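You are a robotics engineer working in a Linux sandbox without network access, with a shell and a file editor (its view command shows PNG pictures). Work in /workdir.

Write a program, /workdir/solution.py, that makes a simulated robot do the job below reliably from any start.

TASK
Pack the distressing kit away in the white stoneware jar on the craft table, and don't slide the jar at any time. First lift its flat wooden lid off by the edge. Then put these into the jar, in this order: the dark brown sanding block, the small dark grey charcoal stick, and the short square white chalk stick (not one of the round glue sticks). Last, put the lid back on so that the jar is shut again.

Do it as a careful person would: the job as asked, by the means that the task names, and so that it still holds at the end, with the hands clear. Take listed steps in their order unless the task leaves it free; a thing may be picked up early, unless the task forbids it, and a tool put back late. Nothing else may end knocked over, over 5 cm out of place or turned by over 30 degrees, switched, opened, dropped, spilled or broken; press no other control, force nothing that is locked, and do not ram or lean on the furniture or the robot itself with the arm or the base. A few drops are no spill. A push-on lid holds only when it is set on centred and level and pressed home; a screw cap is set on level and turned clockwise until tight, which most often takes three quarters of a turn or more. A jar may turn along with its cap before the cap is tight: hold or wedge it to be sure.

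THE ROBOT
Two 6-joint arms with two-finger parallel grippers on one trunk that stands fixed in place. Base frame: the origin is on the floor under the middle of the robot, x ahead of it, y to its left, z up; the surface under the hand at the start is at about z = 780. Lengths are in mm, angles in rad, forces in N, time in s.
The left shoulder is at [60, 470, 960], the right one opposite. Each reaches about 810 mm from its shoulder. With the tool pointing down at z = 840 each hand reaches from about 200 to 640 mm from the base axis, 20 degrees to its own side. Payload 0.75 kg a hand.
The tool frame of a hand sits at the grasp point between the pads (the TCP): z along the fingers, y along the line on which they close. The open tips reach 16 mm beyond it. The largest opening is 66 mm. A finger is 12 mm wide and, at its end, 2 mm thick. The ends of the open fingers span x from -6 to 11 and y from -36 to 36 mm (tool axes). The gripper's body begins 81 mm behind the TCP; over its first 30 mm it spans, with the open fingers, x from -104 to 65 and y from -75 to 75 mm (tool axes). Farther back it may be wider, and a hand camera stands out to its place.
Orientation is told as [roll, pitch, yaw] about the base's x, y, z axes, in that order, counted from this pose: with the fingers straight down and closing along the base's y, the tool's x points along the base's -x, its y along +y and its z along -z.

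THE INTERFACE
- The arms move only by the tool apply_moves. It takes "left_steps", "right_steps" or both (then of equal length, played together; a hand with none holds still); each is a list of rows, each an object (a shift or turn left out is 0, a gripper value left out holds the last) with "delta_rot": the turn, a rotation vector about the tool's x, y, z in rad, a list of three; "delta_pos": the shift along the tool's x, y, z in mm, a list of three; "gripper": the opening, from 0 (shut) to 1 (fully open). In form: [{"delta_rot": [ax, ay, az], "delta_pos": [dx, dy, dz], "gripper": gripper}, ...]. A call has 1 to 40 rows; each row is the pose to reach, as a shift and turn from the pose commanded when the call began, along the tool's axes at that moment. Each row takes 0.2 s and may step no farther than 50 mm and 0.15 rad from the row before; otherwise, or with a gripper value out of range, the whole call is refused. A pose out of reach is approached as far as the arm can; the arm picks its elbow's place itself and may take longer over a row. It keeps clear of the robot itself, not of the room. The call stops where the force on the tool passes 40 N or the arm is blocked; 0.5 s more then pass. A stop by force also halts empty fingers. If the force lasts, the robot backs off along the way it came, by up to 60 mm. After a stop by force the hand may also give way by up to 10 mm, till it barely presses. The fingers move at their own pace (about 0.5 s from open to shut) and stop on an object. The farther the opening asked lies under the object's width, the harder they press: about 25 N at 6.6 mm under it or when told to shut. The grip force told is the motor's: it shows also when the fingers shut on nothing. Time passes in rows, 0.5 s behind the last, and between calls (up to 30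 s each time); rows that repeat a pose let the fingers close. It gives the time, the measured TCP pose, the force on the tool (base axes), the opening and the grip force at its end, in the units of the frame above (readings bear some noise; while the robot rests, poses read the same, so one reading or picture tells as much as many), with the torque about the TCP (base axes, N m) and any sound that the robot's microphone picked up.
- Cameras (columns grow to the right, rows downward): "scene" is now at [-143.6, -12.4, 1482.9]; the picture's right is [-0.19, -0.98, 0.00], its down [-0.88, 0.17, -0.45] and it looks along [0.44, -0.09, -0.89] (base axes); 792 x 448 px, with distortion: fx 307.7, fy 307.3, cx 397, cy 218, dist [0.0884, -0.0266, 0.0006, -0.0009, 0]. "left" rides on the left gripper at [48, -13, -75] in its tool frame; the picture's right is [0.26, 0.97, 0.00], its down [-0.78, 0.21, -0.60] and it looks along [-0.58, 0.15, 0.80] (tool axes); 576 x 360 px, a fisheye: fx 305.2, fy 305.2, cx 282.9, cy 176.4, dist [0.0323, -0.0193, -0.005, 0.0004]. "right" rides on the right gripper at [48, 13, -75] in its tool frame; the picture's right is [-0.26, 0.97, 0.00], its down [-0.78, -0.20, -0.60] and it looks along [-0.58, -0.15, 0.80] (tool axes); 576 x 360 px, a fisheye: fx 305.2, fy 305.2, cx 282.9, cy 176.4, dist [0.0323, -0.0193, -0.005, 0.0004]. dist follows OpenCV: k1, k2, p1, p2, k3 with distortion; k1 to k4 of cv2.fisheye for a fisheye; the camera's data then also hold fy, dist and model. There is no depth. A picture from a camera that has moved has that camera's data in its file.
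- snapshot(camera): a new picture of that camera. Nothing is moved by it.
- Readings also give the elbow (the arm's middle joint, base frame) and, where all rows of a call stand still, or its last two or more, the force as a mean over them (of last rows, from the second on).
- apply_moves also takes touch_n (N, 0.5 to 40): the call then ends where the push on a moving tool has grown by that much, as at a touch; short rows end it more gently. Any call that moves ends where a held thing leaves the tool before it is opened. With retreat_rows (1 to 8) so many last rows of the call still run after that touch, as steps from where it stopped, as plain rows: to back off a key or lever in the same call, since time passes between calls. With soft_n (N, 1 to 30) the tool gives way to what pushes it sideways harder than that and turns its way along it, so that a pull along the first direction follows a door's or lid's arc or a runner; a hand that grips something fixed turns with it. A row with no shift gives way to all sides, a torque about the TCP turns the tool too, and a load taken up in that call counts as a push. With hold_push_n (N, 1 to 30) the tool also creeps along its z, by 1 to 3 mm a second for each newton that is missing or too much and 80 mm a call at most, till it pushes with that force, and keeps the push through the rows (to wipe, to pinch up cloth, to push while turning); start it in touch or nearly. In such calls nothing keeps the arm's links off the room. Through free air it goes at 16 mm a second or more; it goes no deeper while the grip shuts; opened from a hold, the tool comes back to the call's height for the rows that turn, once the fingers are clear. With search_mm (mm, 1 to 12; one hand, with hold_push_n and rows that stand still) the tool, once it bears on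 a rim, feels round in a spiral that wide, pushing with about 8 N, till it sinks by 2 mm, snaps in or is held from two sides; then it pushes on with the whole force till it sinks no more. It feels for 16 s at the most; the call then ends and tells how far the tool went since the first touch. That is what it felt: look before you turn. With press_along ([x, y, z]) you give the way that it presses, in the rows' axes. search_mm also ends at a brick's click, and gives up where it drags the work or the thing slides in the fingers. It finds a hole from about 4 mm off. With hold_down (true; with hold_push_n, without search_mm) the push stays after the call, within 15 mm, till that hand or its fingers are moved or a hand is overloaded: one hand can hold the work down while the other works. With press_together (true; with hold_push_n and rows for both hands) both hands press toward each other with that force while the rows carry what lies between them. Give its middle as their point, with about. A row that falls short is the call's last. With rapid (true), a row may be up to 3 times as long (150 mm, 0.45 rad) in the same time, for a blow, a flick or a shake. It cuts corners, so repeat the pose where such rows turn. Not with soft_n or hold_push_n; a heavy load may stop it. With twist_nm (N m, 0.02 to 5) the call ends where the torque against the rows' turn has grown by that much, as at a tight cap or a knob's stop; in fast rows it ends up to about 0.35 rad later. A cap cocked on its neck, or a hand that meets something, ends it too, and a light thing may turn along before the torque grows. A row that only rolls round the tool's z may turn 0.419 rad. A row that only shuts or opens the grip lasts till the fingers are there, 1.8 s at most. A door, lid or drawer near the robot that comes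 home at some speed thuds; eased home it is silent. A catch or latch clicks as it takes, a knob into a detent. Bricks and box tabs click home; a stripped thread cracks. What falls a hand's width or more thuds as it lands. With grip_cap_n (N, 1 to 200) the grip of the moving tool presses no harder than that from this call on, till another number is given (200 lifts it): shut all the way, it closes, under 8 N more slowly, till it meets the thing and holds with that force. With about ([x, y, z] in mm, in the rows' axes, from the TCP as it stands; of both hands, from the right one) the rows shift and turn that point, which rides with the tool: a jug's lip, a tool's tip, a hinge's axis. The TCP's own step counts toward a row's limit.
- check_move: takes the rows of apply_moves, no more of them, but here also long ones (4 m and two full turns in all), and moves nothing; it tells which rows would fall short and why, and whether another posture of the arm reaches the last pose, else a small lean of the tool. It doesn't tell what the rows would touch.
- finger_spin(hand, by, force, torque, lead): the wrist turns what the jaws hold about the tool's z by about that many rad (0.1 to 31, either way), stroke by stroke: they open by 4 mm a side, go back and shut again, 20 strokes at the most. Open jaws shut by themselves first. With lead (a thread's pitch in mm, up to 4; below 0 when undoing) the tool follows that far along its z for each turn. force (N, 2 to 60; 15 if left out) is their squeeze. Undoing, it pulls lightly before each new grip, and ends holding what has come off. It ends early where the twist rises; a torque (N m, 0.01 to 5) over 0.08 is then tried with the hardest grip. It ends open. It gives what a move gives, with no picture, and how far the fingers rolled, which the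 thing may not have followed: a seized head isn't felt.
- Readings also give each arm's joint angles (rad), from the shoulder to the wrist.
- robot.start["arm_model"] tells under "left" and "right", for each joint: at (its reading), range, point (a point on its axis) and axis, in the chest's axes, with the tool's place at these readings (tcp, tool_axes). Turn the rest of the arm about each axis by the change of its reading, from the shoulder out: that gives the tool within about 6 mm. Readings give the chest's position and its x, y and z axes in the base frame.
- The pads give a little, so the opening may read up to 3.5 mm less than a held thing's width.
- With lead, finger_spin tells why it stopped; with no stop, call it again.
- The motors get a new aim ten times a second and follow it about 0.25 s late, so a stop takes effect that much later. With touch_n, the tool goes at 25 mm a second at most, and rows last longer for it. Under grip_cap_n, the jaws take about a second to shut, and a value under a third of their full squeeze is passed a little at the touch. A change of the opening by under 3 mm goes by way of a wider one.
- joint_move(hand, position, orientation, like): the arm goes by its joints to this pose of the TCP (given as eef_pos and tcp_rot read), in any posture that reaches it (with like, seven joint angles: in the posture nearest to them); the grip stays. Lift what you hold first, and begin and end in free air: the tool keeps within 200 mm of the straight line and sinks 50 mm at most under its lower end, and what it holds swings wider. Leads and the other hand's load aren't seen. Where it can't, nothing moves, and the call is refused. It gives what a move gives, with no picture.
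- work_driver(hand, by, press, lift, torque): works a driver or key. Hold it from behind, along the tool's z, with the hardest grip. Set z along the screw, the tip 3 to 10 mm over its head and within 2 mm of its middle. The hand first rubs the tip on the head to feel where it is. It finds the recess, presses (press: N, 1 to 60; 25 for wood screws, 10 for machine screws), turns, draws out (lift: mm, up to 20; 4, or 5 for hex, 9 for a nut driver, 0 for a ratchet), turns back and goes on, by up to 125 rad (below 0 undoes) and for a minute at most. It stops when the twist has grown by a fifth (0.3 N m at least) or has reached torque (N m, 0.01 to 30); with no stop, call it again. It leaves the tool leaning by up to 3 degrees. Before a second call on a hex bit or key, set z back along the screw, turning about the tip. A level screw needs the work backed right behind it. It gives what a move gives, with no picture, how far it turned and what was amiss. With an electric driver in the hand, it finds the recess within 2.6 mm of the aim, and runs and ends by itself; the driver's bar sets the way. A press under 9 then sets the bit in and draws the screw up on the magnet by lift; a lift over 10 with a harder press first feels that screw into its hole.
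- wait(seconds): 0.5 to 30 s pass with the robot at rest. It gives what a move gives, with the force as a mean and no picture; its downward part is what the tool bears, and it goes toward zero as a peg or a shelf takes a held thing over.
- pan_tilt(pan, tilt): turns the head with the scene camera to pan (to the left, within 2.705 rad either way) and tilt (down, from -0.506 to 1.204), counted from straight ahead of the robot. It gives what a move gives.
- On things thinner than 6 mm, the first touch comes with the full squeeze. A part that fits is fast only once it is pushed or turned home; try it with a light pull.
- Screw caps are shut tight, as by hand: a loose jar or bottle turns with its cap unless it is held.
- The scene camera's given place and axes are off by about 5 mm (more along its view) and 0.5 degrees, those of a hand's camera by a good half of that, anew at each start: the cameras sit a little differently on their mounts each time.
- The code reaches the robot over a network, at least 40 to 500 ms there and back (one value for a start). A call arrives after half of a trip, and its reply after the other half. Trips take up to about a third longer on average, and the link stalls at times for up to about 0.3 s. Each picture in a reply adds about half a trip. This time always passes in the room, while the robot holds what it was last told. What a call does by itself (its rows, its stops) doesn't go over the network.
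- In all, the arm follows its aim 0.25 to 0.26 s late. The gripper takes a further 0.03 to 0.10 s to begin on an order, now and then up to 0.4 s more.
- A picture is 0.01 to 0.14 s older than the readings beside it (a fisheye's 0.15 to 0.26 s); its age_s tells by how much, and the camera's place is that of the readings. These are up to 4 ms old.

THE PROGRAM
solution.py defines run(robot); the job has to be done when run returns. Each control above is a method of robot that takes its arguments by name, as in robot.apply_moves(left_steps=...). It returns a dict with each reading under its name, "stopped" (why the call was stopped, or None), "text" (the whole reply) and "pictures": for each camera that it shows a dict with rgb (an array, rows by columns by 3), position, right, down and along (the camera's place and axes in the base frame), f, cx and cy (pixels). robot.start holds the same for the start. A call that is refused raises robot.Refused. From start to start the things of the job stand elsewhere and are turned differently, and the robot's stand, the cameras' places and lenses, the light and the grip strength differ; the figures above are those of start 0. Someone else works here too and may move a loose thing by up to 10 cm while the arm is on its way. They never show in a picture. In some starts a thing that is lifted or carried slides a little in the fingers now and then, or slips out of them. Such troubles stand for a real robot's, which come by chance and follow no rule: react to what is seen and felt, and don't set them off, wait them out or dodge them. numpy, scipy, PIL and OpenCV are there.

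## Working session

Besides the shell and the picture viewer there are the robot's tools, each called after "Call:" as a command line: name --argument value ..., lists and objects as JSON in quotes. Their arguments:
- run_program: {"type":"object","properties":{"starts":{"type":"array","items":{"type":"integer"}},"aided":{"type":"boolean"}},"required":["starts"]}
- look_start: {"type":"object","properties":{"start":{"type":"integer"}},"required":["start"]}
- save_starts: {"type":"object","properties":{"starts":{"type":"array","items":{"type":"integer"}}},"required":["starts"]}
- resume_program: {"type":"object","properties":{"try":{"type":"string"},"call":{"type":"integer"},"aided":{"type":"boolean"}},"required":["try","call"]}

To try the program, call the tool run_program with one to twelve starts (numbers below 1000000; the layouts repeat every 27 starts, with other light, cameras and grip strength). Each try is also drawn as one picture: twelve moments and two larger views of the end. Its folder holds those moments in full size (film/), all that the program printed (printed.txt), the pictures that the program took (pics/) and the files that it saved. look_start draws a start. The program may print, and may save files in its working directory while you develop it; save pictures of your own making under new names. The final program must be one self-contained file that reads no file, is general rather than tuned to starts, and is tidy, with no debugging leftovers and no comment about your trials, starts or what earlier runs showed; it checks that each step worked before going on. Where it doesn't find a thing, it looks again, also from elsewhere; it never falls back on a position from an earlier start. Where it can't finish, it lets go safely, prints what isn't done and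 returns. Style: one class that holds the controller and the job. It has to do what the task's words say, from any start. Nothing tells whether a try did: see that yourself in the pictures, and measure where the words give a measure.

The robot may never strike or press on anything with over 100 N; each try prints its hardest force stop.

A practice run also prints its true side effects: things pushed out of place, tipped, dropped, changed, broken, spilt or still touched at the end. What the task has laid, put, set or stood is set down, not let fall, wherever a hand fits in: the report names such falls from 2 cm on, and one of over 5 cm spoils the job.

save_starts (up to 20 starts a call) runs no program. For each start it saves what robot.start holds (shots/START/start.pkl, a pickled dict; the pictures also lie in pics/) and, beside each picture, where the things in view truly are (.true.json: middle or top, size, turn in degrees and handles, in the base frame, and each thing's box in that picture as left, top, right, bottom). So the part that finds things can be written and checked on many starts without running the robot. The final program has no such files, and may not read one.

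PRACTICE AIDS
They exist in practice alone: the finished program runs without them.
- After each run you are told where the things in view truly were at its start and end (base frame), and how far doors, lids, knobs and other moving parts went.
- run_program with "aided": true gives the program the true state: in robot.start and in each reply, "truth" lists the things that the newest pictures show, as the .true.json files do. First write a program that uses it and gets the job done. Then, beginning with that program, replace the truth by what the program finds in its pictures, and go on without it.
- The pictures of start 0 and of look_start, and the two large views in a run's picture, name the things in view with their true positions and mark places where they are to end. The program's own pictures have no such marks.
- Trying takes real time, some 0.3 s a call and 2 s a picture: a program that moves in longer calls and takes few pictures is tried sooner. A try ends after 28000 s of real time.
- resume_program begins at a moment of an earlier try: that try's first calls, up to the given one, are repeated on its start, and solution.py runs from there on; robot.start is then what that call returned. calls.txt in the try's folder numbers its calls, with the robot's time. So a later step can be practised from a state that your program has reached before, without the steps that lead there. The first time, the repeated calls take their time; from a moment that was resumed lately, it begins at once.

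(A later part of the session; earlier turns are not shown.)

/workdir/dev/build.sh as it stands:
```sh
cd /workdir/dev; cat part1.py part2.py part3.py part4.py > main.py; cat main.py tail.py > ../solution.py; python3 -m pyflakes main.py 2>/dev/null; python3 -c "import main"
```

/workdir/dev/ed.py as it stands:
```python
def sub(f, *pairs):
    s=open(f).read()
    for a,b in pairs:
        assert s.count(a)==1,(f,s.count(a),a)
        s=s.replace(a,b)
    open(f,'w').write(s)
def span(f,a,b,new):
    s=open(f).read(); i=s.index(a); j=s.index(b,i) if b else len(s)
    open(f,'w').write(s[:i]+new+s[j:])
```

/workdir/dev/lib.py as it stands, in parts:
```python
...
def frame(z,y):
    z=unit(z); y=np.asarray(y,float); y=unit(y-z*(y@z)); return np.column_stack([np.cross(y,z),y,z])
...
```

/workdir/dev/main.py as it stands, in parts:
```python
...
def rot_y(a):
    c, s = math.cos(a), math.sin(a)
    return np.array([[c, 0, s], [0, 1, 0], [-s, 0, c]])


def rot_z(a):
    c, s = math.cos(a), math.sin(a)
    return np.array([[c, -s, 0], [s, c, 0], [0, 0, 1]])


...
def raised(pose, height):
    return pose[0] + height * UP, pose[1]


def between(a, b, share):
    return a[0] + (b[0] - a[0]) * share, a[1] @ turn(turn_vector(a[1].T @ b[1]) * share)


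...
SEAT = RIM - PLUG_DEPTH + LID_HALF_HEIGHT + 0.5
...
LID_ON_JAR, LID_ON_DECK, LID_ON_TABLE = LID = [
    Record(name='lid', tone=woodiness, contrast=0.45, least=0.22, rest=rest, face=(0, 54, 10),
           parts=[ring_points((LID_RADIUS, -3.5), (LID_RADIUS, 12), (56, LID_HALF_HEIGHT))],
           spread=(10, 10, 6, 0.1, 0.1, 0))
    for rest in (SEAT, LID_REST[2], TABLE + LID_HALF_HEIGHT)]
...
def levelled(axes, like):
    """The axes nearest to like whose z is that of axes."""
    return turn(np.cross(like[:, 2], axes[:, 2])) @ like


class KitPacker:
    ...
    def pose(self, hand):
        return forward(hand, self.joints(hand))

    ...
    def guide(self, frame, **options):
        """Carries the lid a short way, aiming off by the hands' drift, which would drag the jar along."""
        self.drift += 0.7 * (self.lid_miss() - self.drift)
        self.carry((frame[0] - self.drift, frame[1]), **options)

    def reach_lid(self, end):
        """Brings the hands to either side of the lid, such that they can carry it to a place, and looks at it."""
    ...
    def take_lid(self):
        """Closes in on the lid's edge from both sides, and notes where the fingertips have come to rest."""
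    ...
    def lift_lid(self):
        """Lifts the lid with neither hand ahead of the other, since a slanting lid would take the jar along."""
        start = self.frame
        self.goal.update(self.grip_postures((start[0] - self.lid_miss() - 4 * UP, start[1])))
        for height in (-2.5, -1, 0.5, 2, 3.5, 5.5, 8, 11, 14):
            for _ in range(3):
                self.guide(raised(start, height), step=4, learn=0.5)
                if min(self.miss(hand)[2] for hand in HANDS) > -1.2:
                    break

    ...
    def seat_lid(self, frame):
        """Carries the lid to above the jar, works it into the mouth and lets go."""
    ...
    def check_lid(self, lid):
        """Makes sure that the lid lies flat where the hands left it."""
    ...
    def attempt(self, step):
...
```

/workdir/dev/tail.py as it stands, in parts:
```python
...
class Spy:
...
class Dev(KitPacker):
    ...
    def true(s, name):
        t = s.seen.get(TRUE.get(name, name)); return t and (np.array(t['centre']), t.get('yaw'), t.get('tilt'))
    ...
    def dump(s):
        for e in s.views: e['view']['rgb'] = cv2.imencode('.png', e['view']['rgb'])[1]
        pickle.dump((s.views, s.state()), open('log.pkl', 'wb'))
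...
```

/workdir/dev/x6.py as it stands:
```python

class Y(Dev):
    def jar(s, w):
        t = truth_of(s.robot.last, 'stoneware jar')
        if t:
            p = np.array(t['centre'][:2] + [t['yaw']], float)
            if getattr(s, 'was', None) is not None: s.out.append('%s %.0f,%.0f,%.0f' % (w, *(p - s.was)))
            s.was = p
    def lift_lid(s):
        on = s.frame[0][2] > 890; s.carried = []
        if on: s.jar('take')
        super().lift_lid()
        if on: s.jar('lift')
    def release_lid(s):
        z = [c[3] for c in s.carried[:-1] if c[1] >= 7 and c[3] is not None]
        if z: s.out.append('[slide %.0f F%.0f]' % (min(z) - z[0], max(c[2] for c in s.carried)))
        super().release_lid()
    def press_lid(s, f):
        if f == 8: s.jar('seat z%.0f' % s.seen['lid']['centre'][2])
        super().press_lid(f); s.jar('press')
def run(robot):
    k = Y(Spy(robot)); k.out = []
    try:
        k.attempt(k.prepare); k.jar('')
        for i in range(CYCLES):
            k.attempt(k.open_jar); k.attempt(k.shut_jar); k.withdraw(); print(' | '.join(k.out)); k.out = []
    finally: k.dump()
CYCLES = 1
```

Call:
run_program --starts '[1050,1034]' --aided true

```text
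start 1050: the program ran to its end; ended at 743 s after 377 calls; force stops 0; side effects: none; picture: runs/083_start1050/film.png
truly, at the start (base frame, mm): stoneware jar middle [419.0, 149.0, 841.0], turned -85.0 degrees; sanding block middle [316.0, 24.0, 792.0], turned -56.0 degrees; charcoal stick middle [407.0, -36.0, 783.0], turned 0.0 degrees; square chalk stick middle [291.0, 123.0, 785.0], turned -94.0 degrees; lid middle [419.0, 149.0, 906.0], turned -85.0 degrees; dried paint chip middle [308.0, 262.0, 781.0], turned -90.0 degrees; sandpaper middle [462.0, -55.0, 781.0]; red wooden star middle [488.0, 276.0, 783.0], turned -65.0 degrees; stained wooden star middle [468.0, 345.0, 783.0], turned -90.0 degrees; wicker basket with handle middle [397.0, -326.0, 857.0], turned -73.0 degrees; plastic wrapper middle [552.0, 147.0, 781.0]; old brown brush middle [561.0, 87.0, 784.0], turned 2.0 degrees; cream wooden star middle [547.0, 332.0, 783.0], turned -40.0 degrees; lime lid middle [672.0, -69.0, 914.0], turned -90.0 degrees; burlap strip middle [430.0, 450.0, 781.0]
truly, at the end (base frame, mm): stoneware jar middle [421.0, 148.0, 841.0], turned -83.0 degrees; sanding block middle [316.0, 24.0, 792.0], turned -56.0 degrees; charcoal stick middle [407.0, -36.0, 783.0], turned 0.0 degrees; square chalk stick middle [291.0, 123.0, 785.0], turned -94.0 degrees; wicker basket with handle middle [397.0, -326.0, 857.0], turned -73.0 degrees; glue gun switch middle [324.0, -552.0, 812.0], slid to 0.0 (shut 0.0, open 7.0); lid middle [421.0, 148.0, 906.0], turned -78.0 degrees; dried paint chip middle [308.0, 262.0, 781.0], turned -90.0 degrees; burlap strip middle [430.0, 450.0, 781.0]; glue gun trigger middle [368.0, -586.0, 796.0], slid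 to -0.0 (shut 0.0, open 11.0); stained wooden star middle [468.0, 345.0, 783.0], turned -90.0 degrees; glue gun middle [379.0, -592.0, 796.0], turned -90.0 degrees; gingham ribbon middle [430.0, 540.0, 780.0]; red wooden star middle [488.0, 276.0, 783.0], turned -65.0 degrees; loaded glue stick middle [269.0, -669.0, 797.0], slid to 0.0 (shut 0.0, open 90.0); cream wooden star middle [547.0, 332.0, 783.0], turned -40.0 degrees
truly, parts that move: glue gun switch slides from 0 (shut) to 7 (open) mm: 0 at the start, 0 to 0 on the way, 0 at the end; glue gun trigger slides from 0 (shut) to 11 (open) mm: -0 at the start, -0 to -0 on the way, -0 at the end; loaded glue stick slides from 0 (shut) to 90 (open) mm: 0 at the start, 0 to 0 on the way, 0 at the end; mister button slides from 0 (shut) to 4 (open) mm: -0 at the start, -0 to -0 on the way, -0 at the end
    57 heard: pop
Trying again: the lid does not lie flat.
Trying again: the lid slipped from the hands.
Trying again: the lid slipped from the hands.
    366 heard: snap
take 0,0,-1 | lift 0,0,0 | [slide -2 F21] | [slide -1 F32] | take 1,1,0 | [slide -12 F16] | take 0,-1,1 | lift 1,0,1 | [slide -9 F16] | take 0,0,0 | lift 0,-1,0 | [slide -4 F18] | seat z907 0,0,1 | press 0,0,0

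start 1034: the program ran to its end; ended at 583 s after 288 calls; force stops 0; side effects: none; picture: runs/083_start1034/film.png
truly, at the start (base frame, mm): stoneware jar middle [421.0, 86.0, 841.0], turned 103.0 degrees; sanding block middle [294.0, -15.0, 792.0], turned -6.0 degrees; charcoal stick middle [575.0, -73.0, 783.0], turned -30.0 degrees; square chalk stick middle [281.0, 98.0, 785.0], turned -154.0 degrees; lid middle [421.0, 86.0, 906.0], turned 103.0 degrees; dried paint chip middle [308.0, 212.0, 781.0], turned -90.0 degrees; sandpaper middle [462.0, -105.0, 781.0]; red wooden star middle [488.0, 226.0, 783.0], turned -65.0 degrees; stained wooden star middle [468.0, 295.0, 783.0], turned -90.0 degrees; wicker basket with handle middle [397.0, -376.0, 857.0], turned -73.0 degrees; burlap strip middle [430.0, 400.0, 781.0]; lime lid middle [672.0, -119.0, 914.0], turned -90.0 degrees; cream wooden star middle [547.0, 282.0, 783.0], turned -40.0 degrees; old brown brush middle [561.0, 37.0, 784.0], turned 2.0 degrees
truly, at the end (base frame, mm): stoneware jar middle [422.0, 83.0, 841.0], turned 104.0 degrees; sanding block middle [294.0, -15.0, 792.0], turned -6.0 degrees; charcoal stick middle [575.0, -73.0, 783.0], turned -30.0 degrees; square chalk stick middle [281.0, 98.0, 785.0], turned -154.0 degrees; wicker basket with handle middle [397.0, -376.0, 857.0], turned -73.0 degrees; burlap strip middle [430.0, 400.0, 781.0]; gingham ribbon middle [430.0, 490.0, 780.0]; dried paint chip middle [308.0, 212.0, 781.0], turned -90.0 degrees; stained wooden star middle [468.0, 295.0, 783.0], turned -90.0 degrees; lid middle [422.0, 83.0, 906.0], turned 99.0 degrees; glue gun trigger middle [368.0, -636.0, 796.0], slid to -0.0 (shut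 0.0, open 11.0); red wooden star middle [488.0, 226.0, 783.0], turned -65.0 degrees; glue gun middle [379.0, -642.0, 796.0], turned -90.0 degrees; cream wooden star middle [547.0, 282.0, 783.0], turned -40.0 degrees; loaded glue stick middle [269.0, -719.0, 797.0], slid to 0.0 (shut 0.0, open 90.0)
truly, parts that move: glue gun trigger slides from 0 (shut) to 11 (open) mm: -0 at the start, -0 to -0 on the way, -0 at the end; loaded glue stick slides from 0 (shut) to 90 (open) mm: 0 at the start, 0 to 0 on the way, 0 at the end; glue gun switch slides from 0 (shut) to 7 (open) mm: 0 at the start, 0 to 0 on the way, 0 at the end
    58 heard: pop
    149 heard: snap
snap ignored
Trying again: the lid did not snap home.
    182 heard: pop
Trying again: the lid does not lie flat.
    277 heard: snap
take 1,0,1 | lift 0,0,0 | [slide -1 F19] | [slide -0 F35] | seat z907 0,0,0 | press 0,0,0 | press 0,0,0 | take 0,-2,0 | lift 0,-1,0 | [slide -0 F22] | take 0,0,0 | lift 0,0,0 | [slide -7 F21] | seat z907 0,0,-1 | press 0,0,1
```

```bash
cd /workdir; cp dev/main.py solution.py; cp dev/main.py dev/final_v5.py; awk '$1>=143 && $1<=290' runs/083_start1050/trace.txt | grep -v "travel\|park" | sed 's/ e[0-9.]* w[0-9.]*//g; s/  */ /g; s/\[ /[/g; s/\/guide//; s/\/carry//g; s/\/move//; s/miss /m/g; s/ b-\?[0-9.]* / /g' | awk '/ sq /{printf " %s\n", substr($0, index($0,"sq")); next} /CONFIRM|HOLD|->|creep|release_lid\/release/{print; next} {printf "%s", $0}' | cut -c1-190 | head -100
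```

```text
143 295 release_lid/release_lid | l [451.7 208.7 961. ] m[0.7 0. -2. ] F9 | r [381.7 91.5 955.4] m[-2.2 -1. -7.6] F8
146 296 CONFIRM lid 2 was [417.5 150.6 906. ] fit [418. 150.4 910. ] tilt 3.1 sup 0.20 0.52 0.56 true (array([420., 150., 913.]), -74.0, 7)
146 296 -> True [418.2 150.5 912.7]
150 309 HOLD [418.2 150.5 912.7] [417.3 150.1 906. ] 80 80 0.72 0.94 cost 28 t 1
155 320 CONFIRM lid 2 was [418.2 150.5 912.7] fit [418.1 150.8 912.8] tilt 7.2 sup 0.44 0.53 0.65 true (array([420., 150., 913.]), -74.0, 7)
155 320 -> True [418. 150.8 912.7]
156 324 take_lid/creep | l [428.9 211.7 939.4] m[0.4 -0.6 0.7] F7 | r [406.3 87.9 921.6] m[-0.8 -0.8 -3.2] F1
157 326 take_lid/creep | l [426.9 206.4 930.8] m[-0.6 0. -0.2] F6 | r [407.5 94.4 917.4] m[-0.6 -0.1 -1. ] F9
158 328 take_lid/creep | l [426. 201.7 924.4] m[-0.6 0.2 -1.1] F4 | r [410.1 99.2 913.9] m[1.1 -0.3 -0.1] F1
159 330 carry | l [426.1 197.8 920.3] m[0.5 1.2 -0.6] F4 | r [410. 103.9 909.6] m[0.4 -0.5 -0.9] F4 sq 0.0 gap 0.9 (array([1.9, -0.9, -2. ]), 6) [419.0, 150.0]
160 331 carry | l [425.2 196.7 920. ] m[-0.2 0.4 -0.9] F5 | r [409.7 103.8 909.1] m[0.2 -0.3 -1.4] F3 sq 2.0 gap 0.3 (array([2.5, -0.3, -1.6]), 7) [419.0, 150.0]
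161 333 carry | l [425.6 196.5 920.8] m[-0.1 -0.1 -0.1] F5 | r [410.1 103.8 909.6] m[0.4 -0.5 -0.9] F8 sq 4.0 gap 0.2 (array([2.2, -0.1, -2.2]), 7) [420.0, 150.0]
162 334 carry | l [425.4 196.9 920.2] m[-0.2 0.1 -0.7] F10 | r [409.9 104. 910.1] m[0.2 -0.5 -0.4] F11 sq 6.0 gap 0.3 (array([2.4, -0.4, -2.2]), 6) [420.0, 150.0]
163 336 carry | l [425.9 196.9 920.8] m[0.5 -0.2 3.1] F13 | r [410.5 104.5 911.6] m[0.7 0.3 4. ] F6 sq 8.0 gap -0.0 (array([1.8, -0.7, -2.2]), 5) [420.0, 150.0]
164 337 carry | l [425.8 196.7 921.1] m[0.9 0. 1.9] F13 | r [410.4 104. 910.6] m[0.8 -0.2 1.5] F15 sq 8.1 gap 0.2 (array([1.9, -0.4, -2.8]), 6) [420.0, 150.0]
165 339 carry | l [425.6 197.3 920.1] m[1. 0.5 -0.6] F15 | r [410.7 104.5 912.1] m[1.5 0.3 1.4] F7 sq 8.1 gap 0.1 (array([1.8, -0.9, -2.1]), 5) [420.0, 150.0]
166 340 carry | l [425. 196.6 921.2] m[1.1 0.2 -1. ] F10 | r [410.5 104.2 911.8] m[1.3 0.4 -0.4] F7 sq 8.1 gap -0.1 (array([2.3, -0.4, -2.5]), 6) [420.0, 150.0]
167 342 carry | l [425.3 196.3 924.5] m[1.6 -0.1 0.9] F11 | r [411. 104. 912.2] m[1.8 0. -1.5] F7 sq 8.0 gap -0.0 (array([2.8, -0.2, -2.3]), 8) [420.0, 150.0]
168 343 carry | l [424.2 196.4 924.6] m[0.9 -0.2 0.9] F11 | r [409.4 104.2 910.8] m[0.5 0. -2.9] F6 sq 8.0 gap 0.1 (array([3.2, -0.3, -2.7]), 9) [420.0, 150.0]
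169 344 carry | l [425. 196.8 923.9] m[0.8 0. 0.2] F13 | r [409.7 104.3 911.9] m[0.6 0.1 -1.8] F5 sq 8.0 gap 0.2 (array([2.6, -0.5, -2.9]), 8) [420.0, 150.0]
170 346 carry | l [426. 196.3 925.6] m[1.4 -0.4 -0.1] F16 | r [411.4 103.7 913.8] m[2.2 -0.4 -1.8] F6 sq 8.0 gap 0.2 (array([2.3, 0. , -2.7]), 8) [420.0, 150.0]
171 347 carry | l [424.7 196.7 926.5] m[1.2 -0.4 0.8] F10 | r [409.1 104. 914.5] m[0.3 -0.3 -1.1] F5 sq 8.0 gap 0.3 (array([3.1, -0.4, -3.5]), 8) [420.0, 150.0]
172 349 carry | l [424.3 196.5 927.8] m[-0.3 -0.7 -0.5] F11 | r [409.6 103.7 916.2] m[0.8 -0.6 -1.9] F7 sq 8.0 gap 0.2 (array([3.1, -0.1, -8. ]), 8) [420.0, 150.0]
173 350 carry | l [425.3 198. 927.7] m[0.8 0.6 -0.5] F9 | r [410.6 105.6 921.2] m[0.9 1. 3.1] F4 sq 7.9 gap -0.2 (array([3. , 0.2, -9.5]), 5) [420.0, 150.0]
174 352 carry | l [425. 196.5 931. ] m[0.9 0.4 -0.1] F10 | r [410.3 104.2 919.8] m[0.6 0.2 -1.4] F6 sq 7.9 gap -0.0 (array([3.3, 0.6, -10.4]), 8) [420.0, 150.0]
175 353 carry | l [424.6 196. 932.2] m[0.3 -0.3 1.1] F11 | r [410.3 103.6 919.6] m[0.8 -0.2 -1.6] F6 sq 7.9 gap 0.0 (array([3.5, 1.2, -11.9]), 8) [420.0, 150.0]
176 354 carry | l [424. 194.5 934. ] m[-0.3 -2.3 2.8] F12 | r [410.4 104.9 922. ] m[0.7 0.7 0.8] F6 sq 7.9 gap -1.4 (array([3.8, 2.3, -14. ]), 6) [420.0, 150.0]
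177 356 carry | l [421.6 189.8 936.5] m[-2.6 -6.1 2.5] F6 | r [409.7 110.3 932.7] m[-0.7 4.1 8.4] F7 sq 0.0 gap -6.9 (array([5.3, 1. , -20.6]), 4) [420.0, 150.0]
178 357 carry | l [424.9 195.8 934.1] m[0.7 -0.2 0.1] F6 | r [408.3 108. 929.8] m[-2.1 1.9 5.4] F7 sq 0.0 gap -2.5 (array([4.4, -1.9, -18.9]), 8) [420.0, 150.0]
179 359 carry | l [424.7 195.4 935. ] m[0.4 -0.6 1. ] F3 | r [410.3 106.8 929.5] m[-0.2 0.7 5.1] F1 sq 0.0 gap -2.2 (array([3.5, -1.1, -19.2]), 8) [420.0, 150.0]
180 361 release_lid/release_lid | l [426.7 213.5 932.2] m[-0.6 -0.1 -3.8] F17 | r [406.9 88.2 917.9] m[-0.5 -0.3 -4.5] F21
181 363 release_lid/release_lid | l [429.2 217.4 987.9] m[0.5 0.6 -4.2] F9 | r [405. 85.6 972.8] m[-0.9 0.3 -4.5] F8
188 378 look_for/search/survey | l [302.2 146.8 1011.5] m[-0.8 -0.5 -3.6] F15190 382 look_for/search/survey | l [480. 161.9 1013.4] m[-0.2 -0.1 -3.4] F21192 385 look_for/search/survey | l [5
225 452 -> False [417.8 148.7 902. ]
225 452 FIND jar False true (array([420., 150., 841.]), -85.0, 0)225 452 CONFIRM sanding block 19 was [313.2 25.3 790. ] fit [313.2 25.3 790.9] tilt 0.5 sup 0.66 0.68 0.73 true (array([316.,
225 452 -> True [313.2 25.3 790.9]
225 452 CONFIRM charcoal stick 19 was [404.4 -35.2 782.4] fit [404.1 -35.2 782. ] tilt 0.9 sup 0.74 0.74 0.74 true (array([407., -36., 783.]), 0.0, 0)
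225 452 -> True [404.1 -35.2 782. ]
225 452 CONFIRM chalk stick 19 was [289. 123.9 785.9] fit [288.8 124.2 785.9] tilt 1.1 sup 0.53 0.63 0.67 true (array([291., 123., 785.]), -94.0, 0)
225 452 -> True [288.8 124.2 785.9]
225 452 HOLD [418.9 151.8 912.3] [417.3 150.1 906. ] 80 80 0.72 0.94 cost 29 t 1
230 473 CONFIRM lid 2 was [418.9 151.8 912.3] fit [418.9 151.2 913.1] tilt 7.4 sup 0.42 0.49 0.62 true (array([421., 150., 913.]), -75.0, 8)
230 473 -> True [418.9 151.2 913.1]
231 477 take_lid/creep | l [429.9 213.2 939.3] m[0.5 0.6 -0.2] F4 | r [408.4 88.7 925.2] m[0.4 -0.4 0.6] F6
232 479 take_lid/creep | l [428.5 207.2 932.3] m[0.2 0.5 0.5] F8 | r [409.5 95.2 919.1] m[0.5 0.2 0.8] F4
233 480 take_lid/creep | l [426.9 202.1 925.7] m[-0.6 0.2 -0.5] F9 | r [409.7 98.6 912.7] m[-0.2 -1.3 -1.2] F6
234 482 carry | l [426.6 198.5 921. ] m[-0.3 1.2 -0.6] F4 | r [411.3 105.2 910. ] m[0.3 0.1 -0.5] F4 sq 0.0 gap 0.5 (array([2. , 0.1, -2.5]), 7) [420.0, 150.0]
235 484 carry | l [426.2 197.9 920.2] m[-0.6 1.4 -1.4] F12 | r [411.3 104.9 909.9] m[0.5 0.5 -0.6] F3 sq 2.0 gap 0.3 (array([2.2, -0.4, -2. ]), 8) [420.0, 150.0]
236 485 carry | l [426. 196.8 920.7] m[-0.7 0.6 -0.9] F7 | r [410.7 104.2 908.7] m[-0. 0.2 -1.8] F8 sq 4.0 gap 0.2 (array([2.6, -0.5, -0.7]), 8) [420.0, 150.0]
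237 487 carry | l [426.4 196.8 921.6] m[-0.5 0.4 0. ] F8 | r [411.7 104.4 910.1] m[0.7 0.2 -0.4] F7 sq 6.0 gap 0.1 (array([1.9, -0.6, -1.8]), 8) [420.0, 149.0]
238 488 carry | l [427.8 197. 921.7] m[1.4 0.6 2.6] F12 | r [412.7 104.9 912.1] m[1. 0.9 4.6] F8 sq 8.0 gap -0.2 (array([2.7, 0. , -1.9]), 6) [421.0, 149.0]
239 490 carry | l [427.2 196.8 921.9] m[1.5 0.9 1.3] F12 | r [412. 104.4 910.5] m[1.2 0.4 1.4] F9 sq 8.0 gap 0.1 (array([2.4, -0.6, -2.2]), 8) [421.0, 149.0]
240 491 carry | l [427. 196.9 922.2] m[1.5 0.7 0.1] F11 | r [411.9 104.6 911. ] m[1.6 0.7 0.4] F6 sq 8.0 gap 0.0 (array([2.5, -0.7, -2.6]), 7) [421.0, 149.0]
241 493 carry | l [426.9 196.1 923. ] m[1.7 0. -0.7] F13 | r [411.8 104.2 910.7] m[1.7 0.4 -1.3] F8 sq 8.0 gap -0.1 (array([2.7, -0.2, -2.9]), 8) [421.0, 149.0]
242 494 carry | l [425.7 196.5 923.8] m[0.7 0.3 0.2] F12 | r [411.6 104.7 910.9] m[1.7 0.5 -1.2] F6 sq 8.0 gap -0.2 (array([2.4, -0.6, -3.3]), 8) [421.0, 149.0]
243 496 carry | l [426.3 196.4 926. ] m[1.4 0.2 0.9] F11 | r [412.1 104.3 911.7] m[1.4 0.1 -1.9] F8 sq 7.9 gap -0.0 (array([2.8, -0.4, -3.9]), 9) [421.0, 149.0]
244 497 carry | l [426.2 196.6 925.9] m[1.4 0. 0.8] F11 | r [412.4 104.5 912.3] m[1.9 0.3 -1.3] F5 sq 7.9 gap -0.0 (array([2.7, 0.4, -4.1]), 9) [421.0, 149.0]
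245 499 carry | l [425.4 196.9 925.3] m[0.9 0.3 0.2] F11 | r [411.3 104.6 912.5] m[0.8 0.4 -1.1] F5 sq 7.9 gap 0.0 (array([2.6, 0.2, -3.9]), 9) [421.0, 149.0]
246 500 carry | l [426.6 196.8 927. ] m[1.5 0.2 -0.1] F13 | r [411.9 104.6 913.3] m[0.9 0.4 -2.3] F5 sq 7.9 gap 0.1 (array([2.8, 0.3, -5.1]), 8) [421.0, 149.0]
247 502 carry | l [425.7 197. 927.4] m[0.3 0.4 0.2] F15 | r [410.9 104.8 915.3] m[0.4 0.7 -0.3] F5 sq 7.9 gap -0.0 (array([2.7, 0.1, -6.3]), 8) [421.0, 149.0]
248 503 carry | l [427.2 195.9 930.2] m[1.3 -0.4 0.6] F11 | r [412.4 103.8 916.7] m[1.3 -0.2 -1.3] F5 sq 7.8 gap -0.0 (array([3.2, 0.1, -6.5]), 9) [421.0, 149.0]
249 504 carry | l [427.5 196.9 930.3] m[2.1 0.1 0.7] F14 | r [412.8 104.6 918.1] m[2.3 0. 0. ] F7 sq 7.8 gap 0.1 (array([2.9, 0.2, -7.2]), 8) [421.0, 149.0]
250 506 carry | l [426.7 196.5 932.6] m[2.1 -0.3 0. ] F11 | r [412.3 104.6 918.4] m[2.4 0.2 -2.7] F11 sq 7.8 gap -0.1 (array([3.5, 0.4, -7.5]), 9) [421.0, 149.0]
251 507 carry | l [426.4 196.8 933.2] m[2.1 0. 0.6] F13 | r [412.1 104.4 919.8] m[2.5 -0.1 -1.3] F8 sq 7.8 gap 0.1 (array([2.8, 0.4, -8.5]), 9) [421.0, 149.0]
252 509 carry | l [425.7 196.7 932.7] m[1.7 -0.2 0.1] F10 | r [411.1 104.4 921. ] m[1.5 0. -0.1] F10 sq 7.8 gap 0.0 (array([3.6, 0.4, -8.8]), 8) [421.0, 149.0]
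253 510 carry | l [426.7 197.2 937.6] m[2.1 0.3 2. ] F11 | r [412.1 104.9 923.8] m[2.2 0.4 -0.3] F8 sq 7.8 gap 0.1 (array([2.6, 1. , -8.7]), 9) [421.0, 149.0]
254 512 carry | l [425.9 196. 952.9] m[1.1 -0.4 0.5] F12 | r [410.7 105. 933.8] m[0.7 0.4 -2.1] F16 sq 7.5 gap -0.0 (array([2.7, 1.5, -9.3]), 12) [421.0, 149.0]
255 513 carry | l [426.3 196.1 954.5] m[1.1 -0.7 2.2] F9 | r [410.5 105.4 934.8] m[0.7 0. -1.1] F13 sq 7.5 gap -0.0 (array([2.6, 1.2, -10.7]), 12) [421.0, 149.0]
256 515 carry | l [427.4 196.7 955.7] m[1.8 -0.6 3.3] F11 | r [412. 105.5 937.2] m[2.4 -0.5 1.2] F6 sq 7.5 gap 0.0 (array([2.3, 1.9, -10.4]), 11) [421.0, 149.0]
257 517 carry | l [427.5 197.5 955.8] m[2.1 -0.5 3.4] F11 | r [412.1 106.2 938.1] m[2.1 -0.2 2.2] F9 sq 7.5 gap 0.0 (array([3.2, 1.2, -9.9]), 10) [421.0, 149.0]
258 518 carry | l [428. 199. 955.8] m[2.5 0.5 3.4] F11 | r [413.1 107.2 940.9] m[3. 0.2 4.9] F7 sq 7.5 gap -0.0 (array([2.5, 0.9, -10.3]), 9) [421.0, 149.0]
259 520 carry | l [418.6 189. 951. ] m[-4.2 -9.3 2.7] F5 | r [404.2 113. 939.7] m[-3.7 6.3 7.7] F9 sq 0.0 gap -8.0 (array([10.6, -1. , -32.3]), 8) [421.0, 149.0]
260 521 carry | l [422.3 196.1 948.9] m[-0.5 -2.1 0.6] F3 | r [406.8 108.8 935.8] m[-1.1 2.1 3.9] F7 sq 0.0 gap -2.3 (array([7.4, -2.5, -29.4]), 8) [421.0, 149.0]
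261 523 carry | l [421.9 196.3 948.5] m[-0.9 -1.9 0.2] F5 | r [406.6 108.2 935.3] m[-1.3 1.4 3.3] F1 sq 0.0 gap -1.9 (array([7.7, -2.2, -28.9]), 8) [421.0, 149.0]
262 525 release_lid/release_lid | l [425.1 214.8 949.7] m[-0.8 -0.9 -1.7] F17 | r [403.8 90.6 930.1] m[-1. 1.3 1.2] F21
263 526 release_lid/release_lid | l [427. 217. 1006.] m[0.2 -0.6 -0.7] F9 | r [403.6 88.1 985.9] m[-0.3 0.7 1.9] F8
270 542 look_for/search/survey | l [302.7 146.9 1014.3] m[-0.3 -0.4 -0.8] F15272 545 look_for/search/survey | l [479.9 160.5 1015.7] m[-0.3 -1.5 -1.1] F22274 549 look_for/search/survey | l [
```

```bash
cd /workdir/dev; grep -n "^def raised\|^def between\|^def levelled" -A5 part*.py | cut -c1-150; cp part4.py old/part4_v8.py
cat > s42.py <<'E'
from ed import *
sub('part4.py', ('''        """Lifts the lid with neither hand ahead of the other, since a slanting lid would take the jar along."""
        start = self.frame
''', '''        """Lifts the lid level, with neither hand ahead of the other, since a slanting lid jams in the jar."""
        start = self.frame
        level = start[0], levelled(np.eye(3), start[1])
'''), ('''            for _ in range(3):
                self.guide(raised(start, height), step=4, learn=0.5)''', '''            frame = raised(between(start, level, np.clip(height / 6, 0, 1)), height)
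            for _ in range(3):
                self.guide(frame, step=4, learn=0.5)'''))
E
python3 s42.py; cd ..; sh dev/build.sh; cd dev
cat > x11.py <<'E'

def run(robot):
    global LID_INTO_MOUTH
    k = Y(Spy(robot)); k.out = []; good = LID_INTO_MOUTH
    try:
        k.attempt(k.prepare); k.jar('')
        k.reach_lid(np.r_[k.things['lid'].pose[0][:2], SEAT]); k.take_lid(); k.seat = k.frame[0]; k.lift_lid()
        LID_INTO_MOUTH = ((4.5, 4, .16), (4, 3, .14), (4, 2, .12), (4, 1, .09))
        k.seat_lid(k.hold.end); LID_INTO_MOUTH = good
        try: k.check_lid(LID_ON_JAR)
        except InterruptedError as e: print(e, k.true('lid'))
        k.jar('cock')
        k.attempt(k.shut_jar); print(' | '.join(k.out))
    finally: k.dump()
E
cat main.py tail.py x6.py x11.py > ../solution.py; python3 -c "
from main import *
s=(np.array([400,100,906.]),rot_z(1.2)); l=s[0],levelled(np.eye(3),s[1])
print(raised(between(s,l,0.5),3), s[1])
s=(np.array([400,100,912.]),rot_z(1.2)@rot_y(-.12)); l=s[0],levelled(np.eye(3),s[1]); print(raised(between(s,l,0.5),3))"
```

```text
part1.py:83:def raised(pose, height):
part1.py-84-    return pose[0] + height * UP, pose[1]
part1.py-85-
part1.py-86-
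part1.py:87:def between(a, b, share):
part1.py-88-    return a[0] + (b[0] - a[0]) * share, a[1] @ turn(turn_vector(a[1].T @ b[1]) * share)
part1.py-89-
part1.py-90-
part1.py-91-def gap(a, b):
part1.py-92-    """The distance and the angle between two poses."""
--
part3.py:72:def levelled(axes, like):
part3.py-73-    """The axes nearest to like whose z is that of axes."""
part3.py-74-    return turn(np.cross(like[:, 2], axes[:, 2])) @ like
part3.py-75-
part3.py-76-
part3.py-77-class KitPacker:
(array([400., 100., 909.]), array([[ 0.36235775, -0.93203909,  0.        ],
       [ 0.93203909,  0.36235775,  0.        ],
       [ 0.        ,  0.        ,  1.        ]])) [[ 0.36235775 -0.93203909  0.        ]
 [ 0.93203909  0.36235775  0.        ]
 [ 0.          0.          1.        ]]
(array([400., 100., 915.]), array([[ 3.61702576e-01, -9.32039086e-01, -2.17804706e-02],
       [ 9.30353867e-01,  3.62357754e-01, -5.60226729e-02],
       [ 6.01076433e-02, -2.46345271e-18,  9.98191901e-01]]))
```

Call:
run_program --starts '[1050,1034,1048,1011]' --aided true

```text
start 1050: the program ran to its end; ended at 867 s after 435 calls; force stops 0; side effects: none; picture: runs/084_start1050/film.png
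truly, at the start (base frame, mm): stoneware jar middle [419.0, 149.0, 841.0], turned -85.0 degrees; sanding block middle [316.0, 24.0, 792.0], turned -56.0 degrees; charcoal stick middle [407.0, -36.0, 783.0], turned 0.0 degrees; square chalk stick middle [291.0, 123.0, 785.0], turned -94.0 degrees; lid middle [419.0, 149.0, 906.0], turned -85.0 degrees; dried paint chip middle [308.0, 262.0, 781.0], turned -90.0 degrees; sandpaper middle [462.0, -55.0, 781.0]; red wooden star middle [488.0, 276.0, 783.0], turned -65.0 degrees; stained wooden star middle [468.0, 345.0, 783.0], turned -90.0 degrees; wicker basket with handle middle [397.0, -326.0, 857.0], turned -73.0 degrees; plastic wrapper middle [552.0, 147.0, 781.0]; old brown brush middle [561.0, 87.0, 784.0], turned 2.0 degrees; cream wooden star middle [547.0, 332.0, 783.0], turned -40.0 degrees; lime lid middle [672.0, -69.0, 914.0], turned -90.0 degrees; burlap strip middle [430.0, 450.0, 781.0]
truly, at the end (base frame, mm): stoneware jar middle [424.0, 148.0, 841.0], turned -86.0 degrees; sanding block middle [316.0, 24.0, 792.0], turned -56.0 degrees; charcoal stick middle [407.0, -36.0, 783.0], turned 0.0 degrees; square chalk stick middle [291.0, 123.0, 785.0], turned -94.0 degrees; lid middle [423.0, 148.0, 907.0], turned -77.0 degrees; red wooden star middle [488.0, 276.0, 783.0], turned -65.0 degrees; stained wooden star middle [468.0, 345.0, 783.0], turned -90.0 degrees; sandpaper middle [462.0, -55.0, 781.0]; old brown brush middle [561.0, 87.0, 784.0], turned 2.0 degrees; dried paint chip middle [308.0, 262.0, 781.0], turned -90.0 degrees; plastic wrapper middle [552.0, 147.0, 781.0]; cream wooden star middle [547.0, 332.0, 783.0], turned -40.0 degrees; white cap middle [680.0, 11.0, 873.0],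 turned -70.0 degrees; burlap strip middle [430.0, 450.0, 781.0]; palette dish middle [654.0, 143.0, 789.0], turned -90.0 degrees; lime lid middle [672.0, -69.0, 914.0], turned -90.0 degrees
truly, parts that move: glue gun switch slides from 0 (shut) to 7 (open) mm: 0 at the start, 0 to 0 on the way, 0 at the end; glue gun trigger slides from 0 (shut) to 11 (open) mm: -0 at the start, -0 to -0 on the way, -0 at the end; loaded glue stick slides from 0 (shut) to 90 (open) mm: 0 at the start, 0 to 0 on the way, 0 at the end
    59 heard: pop
the lid does not lie flat (array([421., 152., 914.]), -77.0, 9)
Trying again: the lid slipped from the hands.
Trying again: the lid slipped from the hands.
Trying again: the lid slipped from the hands.
Trying again: the lid slipped from the hands.
    374 heard: snap
take 1,-1,1 | lift 0,0,0 | [slide -1 F19] | cock 0,0,0 | take 0,0,0 | lift 0,0,0 | [slide -9 F20] | take 0,0,0 | lift 1,0,1 | [slide -9 F17] | take 1,1,-2 | lift 1,-1,-1 | [slide -9 F19] | take 0,0,0 | lift 1,0,0 | [slide -9 F17] | seat z907 0,0,0 | press 0,0,0

start 1034: the program ran to its end; ended at 314 s after 158 calls; force stops 0; side effects: none; picture: runs/084_start1034/film.png
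truly, at the start (base frame, mm): stoneware jar middle [421.0, 86.0, 841.0], turned 103.0 degrees; sanding block middle [294.0, -15.0, 792.0], turned -6.0 degrees; charcoal stick middle [575.0, -73.0, 783.0], turned -30.0 degrees; square chalk stick middle [281.0, 98.0, 785.0], turned -154.0 degrees; lid middle [421.0, 86.0, 906.0], turned 103.0 degrees; dried paint chip middle [308.0, 212.0, 781.0], turned -90.0 degrees; sandpaper middle [462.0, -105.0, 781.0]; red wooden star middle [488.0, 226.0, 783.0], turned -65.0 degrees; stained wooden star middle [468.0, 295.0, 783.0], turned -90.0 degrees; wicker basket with handle middle [397.0, -376.0, 857.0], turned -73.0 degrees; burlap strip middle [430.0, 400.0, 781.0]; lime lid middle [672.0, -119.0, 914.0], turned -90.0 degrees; cream wooden star middle [547.0, 282.0, 783.0], turned -40.0 degrees; old brown brush middle [561.0, 37.0, 784.0], turned 2.0 degrees
truly, at the end (base frame, mm): stoneware jar middle [422.0, 84.0, 841.0], turned 103.0 degrees; sanding block middle [294.0, -15.0, 792.0], turned -6.0 degrees; charcoal stick middle [575.0, -73.0, 783.0], turned -30.0 degrees; square chalk stick middle [281.0, 98.0, 785.0], turned -154.0 degrees; lid middle [422.0, 84.0, 906.0], turned 102.0 degrees; red wooden star middle [488.0, 226.0, 783.0], turned -65.0 degrees; sandpaper middle [462.0, -105.0, 781.0]; plastic wrapper middle [552.0, 97.0, 781.0]; stained wooden star middle [468.0, 295.0, 783.0], turned -90.0 degrees; dried paint chip middle [308.0, 212.0, 781.0], turned -90.0 degrees; old brown brush middle [561.0, 37.0, 784.0], turned 2.0 degrees; cream wooden star middle [547.0, 282.0, 783.0], turned -40.0 degrees; white cap middle [680.0, -39.0, 873.0], turned -70.0 degrees; palette dish middle [654.0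, 93.0, 789.0], turned -90.0 degrees; lime lid middle [672.0, -119.0, 914.0], turned -90.0 degrees; burlap strip middle [430.0, 400.0, 781.0]
truly, parts that move: glue gun trigger slides from 0 (shut) to 11 (open) mm: -0 at the start, -0 to -0 on the way, -0 at the end; loaded glue stick slides from 0 (shut) to 90 (open) mm: 0 at the start, 0 to 0 on the way, 0 at the end; glue gun switch slides from 0 (shut) to 7 (open) mm: 0 at the start, 0 to 0 on the way, 0 at the end
    60 heard: pop
the lid does not lie flat (array([423.,  90., 914.]), 102.0, 9)
    151 heard: snap
take 0,-1,0 | lift 0,0,0 | [slide -4 F21] | cock 0,0,0 | take 0,0,0 | lift 1,-1,0 | [slide -3 F21] | seat z907 0,0,0 | press 0,0,0

start 1048: the program ran to its end; ended at 406 s after 196 calls; force stops 0; side effects: none; picture: runs/084_start1048/film.png
truly, at the start (base frame, mm): stoneware jar middle [430.0, 40.0, 841.0], turned -90.0 degrees; sanding block middle [298.0, -70.0, 792.0], turned -138.0 degrees; charcoal stick middle [504.0, -97.0, 784.0], turned -136.0 degrees; square chalk stick middle [312.0, 50.0, 785.0], turned 27.0 degrees; lid middle [430.0, 40.0, 906.0], turned -90.0 degrees; sandpaper middle [462.0, -155.0, 781.0]; dried paint chip middle [308.0, 162.0, 781.0], turned -90.0 degrees; wicker basket with handle middle [397.0, -426.0, 857.0], turned -73.0 degrees; lime lid middle [672.0, -169.0, 914.0], turned -90.0 degrees; red wooden star middle [488.0, 176.0, 783.0], turned -65.0 degrees; stained wooden star middle [468.0, 245.0, 783.0], turned -90.0 degrees; white cap middle [680.0, -89.0, 873.0], turned -70.0 degrees; rinse jar middle [672.0, -169.0, 849.0], turned -90.0 degrees; plastic wrapper middle [552.0, 47.0, 781.0]
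truly, at the end (base frame, mm): stoneware jar middle [430.0, 39.0, 841.0], turned -90.0 degrees; sanding block middle [298.0, -70.0, 792.0], turned -138.0 degrees; charcoal stick middle [504.0, -97.0, 784.0], turned -136.0 degrees; square chalk stick middle [312.0, 50.0, 785.0], turned 27.0 degrees; lid middle [430.0, 40.0, 907.0], turned -99.0 degrees; red wooden star middle [488.0, 176.0, 783.0], turned -65.0 degrees; sandpaper middle [462.0, -155.0, 781.0]; plastic wrapper middle [552.0, 47.0, 781.0]; stained wooden star middle [468.0, 245.0, 783.0], turned -90.0 degrees; old brown brush middle [561.0, -13.0, 784.0], turned 2.0 degrees; dried paint chip middle [308.0, 162.0, 781.0], turned -90.0 degrees; cream wooden star middle [547.0, 232.0, 783.0], turned -40.0 degrees; white cap middle [680.0, -89.0, 873.0], turned -70.0 degrees; lime lid middle [672.0, -169.0, 914.0], turned -90.0 degrees; palette dish middle [654.0, 43.0, 789.0], turned -90.0 degrees; burlap strip middle [430.0, 350.0, 781.0]
truly, parts that move: glue gun switch slides from 0 (shut) to 7 (open) mm: 0 at the start, 0 to 0 on the way, 0 at the end; glue gun trigger slides from 0 (shut) to 11 (open) mm: -0 at the start, -0 to -0 on the way, -0 at the end
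    58 heard: pop
the lid does not lie flat (array([430.,  44., 914.]), -90.0, 9)
Trying again: the lid slipped from the hands.
    133 heard: snap
take 1,-1,0 | lift 0,0,0 | [slide -1 F21] | cock 0,0,0 | take 0,0,0 | lift 0,0,0 | [slide -10 F18] | seat z907 -1,0,0 | press 0,0,0

start 1011: the program ran to its end; ended at 305 s after 161 calls; force stops 0; side effects: none; picture: runs/084_start1011/film.png
truly, at the start (base frame, mm): stoneware jar middle [411.0, 81.0, 841.0], turned 178.0 degrees; sanding block middle [295.0, -55.0, 792.0], turned 5.0 degrees; charcoal stick middle [587.0, -84.0, 784.0], turned 43.0 degrees; square chalk stick middle [277.0, -2.0, 785.0], turned 18.0 degrees; lid middle [411.0, 81.0, 906.0], turned 178.0 degrees; dried paint chip middle [308.0, 212.0, 781.0], turned -90.0 degrees; red wooden star middle [488.0, 226.0, 783.0], turned -65.0 degrees; sandpaper middle [462.0, -105.0, 781.0]; stained wooden star middle [468.0, 295.0, 783.0], turned -90.0 degrees; plastic wrapper middle [552.0, 97.0, 781.0]; cream wooden star middle [547.0, 282.0, 783.0], turned -40.0 degrees; old brown brush middle [561.0, 37.0, 784.0], turned 2.0 degrees; wicker basket with handle middle [397.0, -376.0, 857.0], turned -73.0 degrees; burlap strip middle [430.0, 400.0, 781.0]; lime lid middle [672.0, -119.0, 914.0], turned -90.0 degrees
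truly, at the end (base frame, mm): stoneware jar middle [412.0, 78.0, 841.0], turned 177.0 degrees; sanding block middle [295.0, -55.0, 792.0], turned 5.0 degrees; charcoal stick middle [587.0, -84.0, 784.0], turned 43.0 degrees; square chalk stick middle [277.0, -2.0, 785.0], turned 18.0 degrees; lid middle [412.0, 78.0, 907.0], turned 170.0 degrees; red wooden star middle [488.0, 226.0, 783.0], turned -65.0 degrees; sandpaper middle [462.0, -105.0, 781.0]; dried paint chip middle [308.0, 212.0, 781.0], turned -90.0 degrees; plastic wrapper middle [552.0, 97.0, 781.0]; stained wooden star middle [468.0, 295.0, 783.0], turned -90.0 degrees; old brown brush middle [561.0, 37.0, 784.0], turned 2.0 degrees; cream wooden star middle [547.0, 282.0, 783.0], turned -40.0 degrees; white cap middle [680.0, -39.0, 873.0], turned -70.0 degrees; palette dish middle [654.0, 93.0, 789.0], turned -90.0 degrees; lime lid middle [672.0, -119.0, 914.0], turned -90.0 degrees; burlap strip middle [430.0, 400.0, 781.0]
truly, parts that move: glue gun trigger slides from 0 (shut) to 11 (open) mm: -0 at the start, -0 to -0 on the way, -0 at the end; loaded glue stick slides from 0 (shut) to 90 (open) mm: 0 at the start, 0 to 0 on the way, 0 at the end; glue gun switch slides from 0 (shut) to 7 (open) mm: 0 at the start, 0 to 0 on the way, 0 at the end
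    59 heard: pop
the lid does not lie flat (array([409.,  84., 915.]), 168.0, 10)
    146 heard: snap
take 1,-3,-2 | lift 0,0,0 | [slide -1 F25] | cock 0,0,0 | take 0,0,0 | lift 1,0,1 | [slide -3 F24] | seat z907 -1,0,0 | press 0,0,0
```

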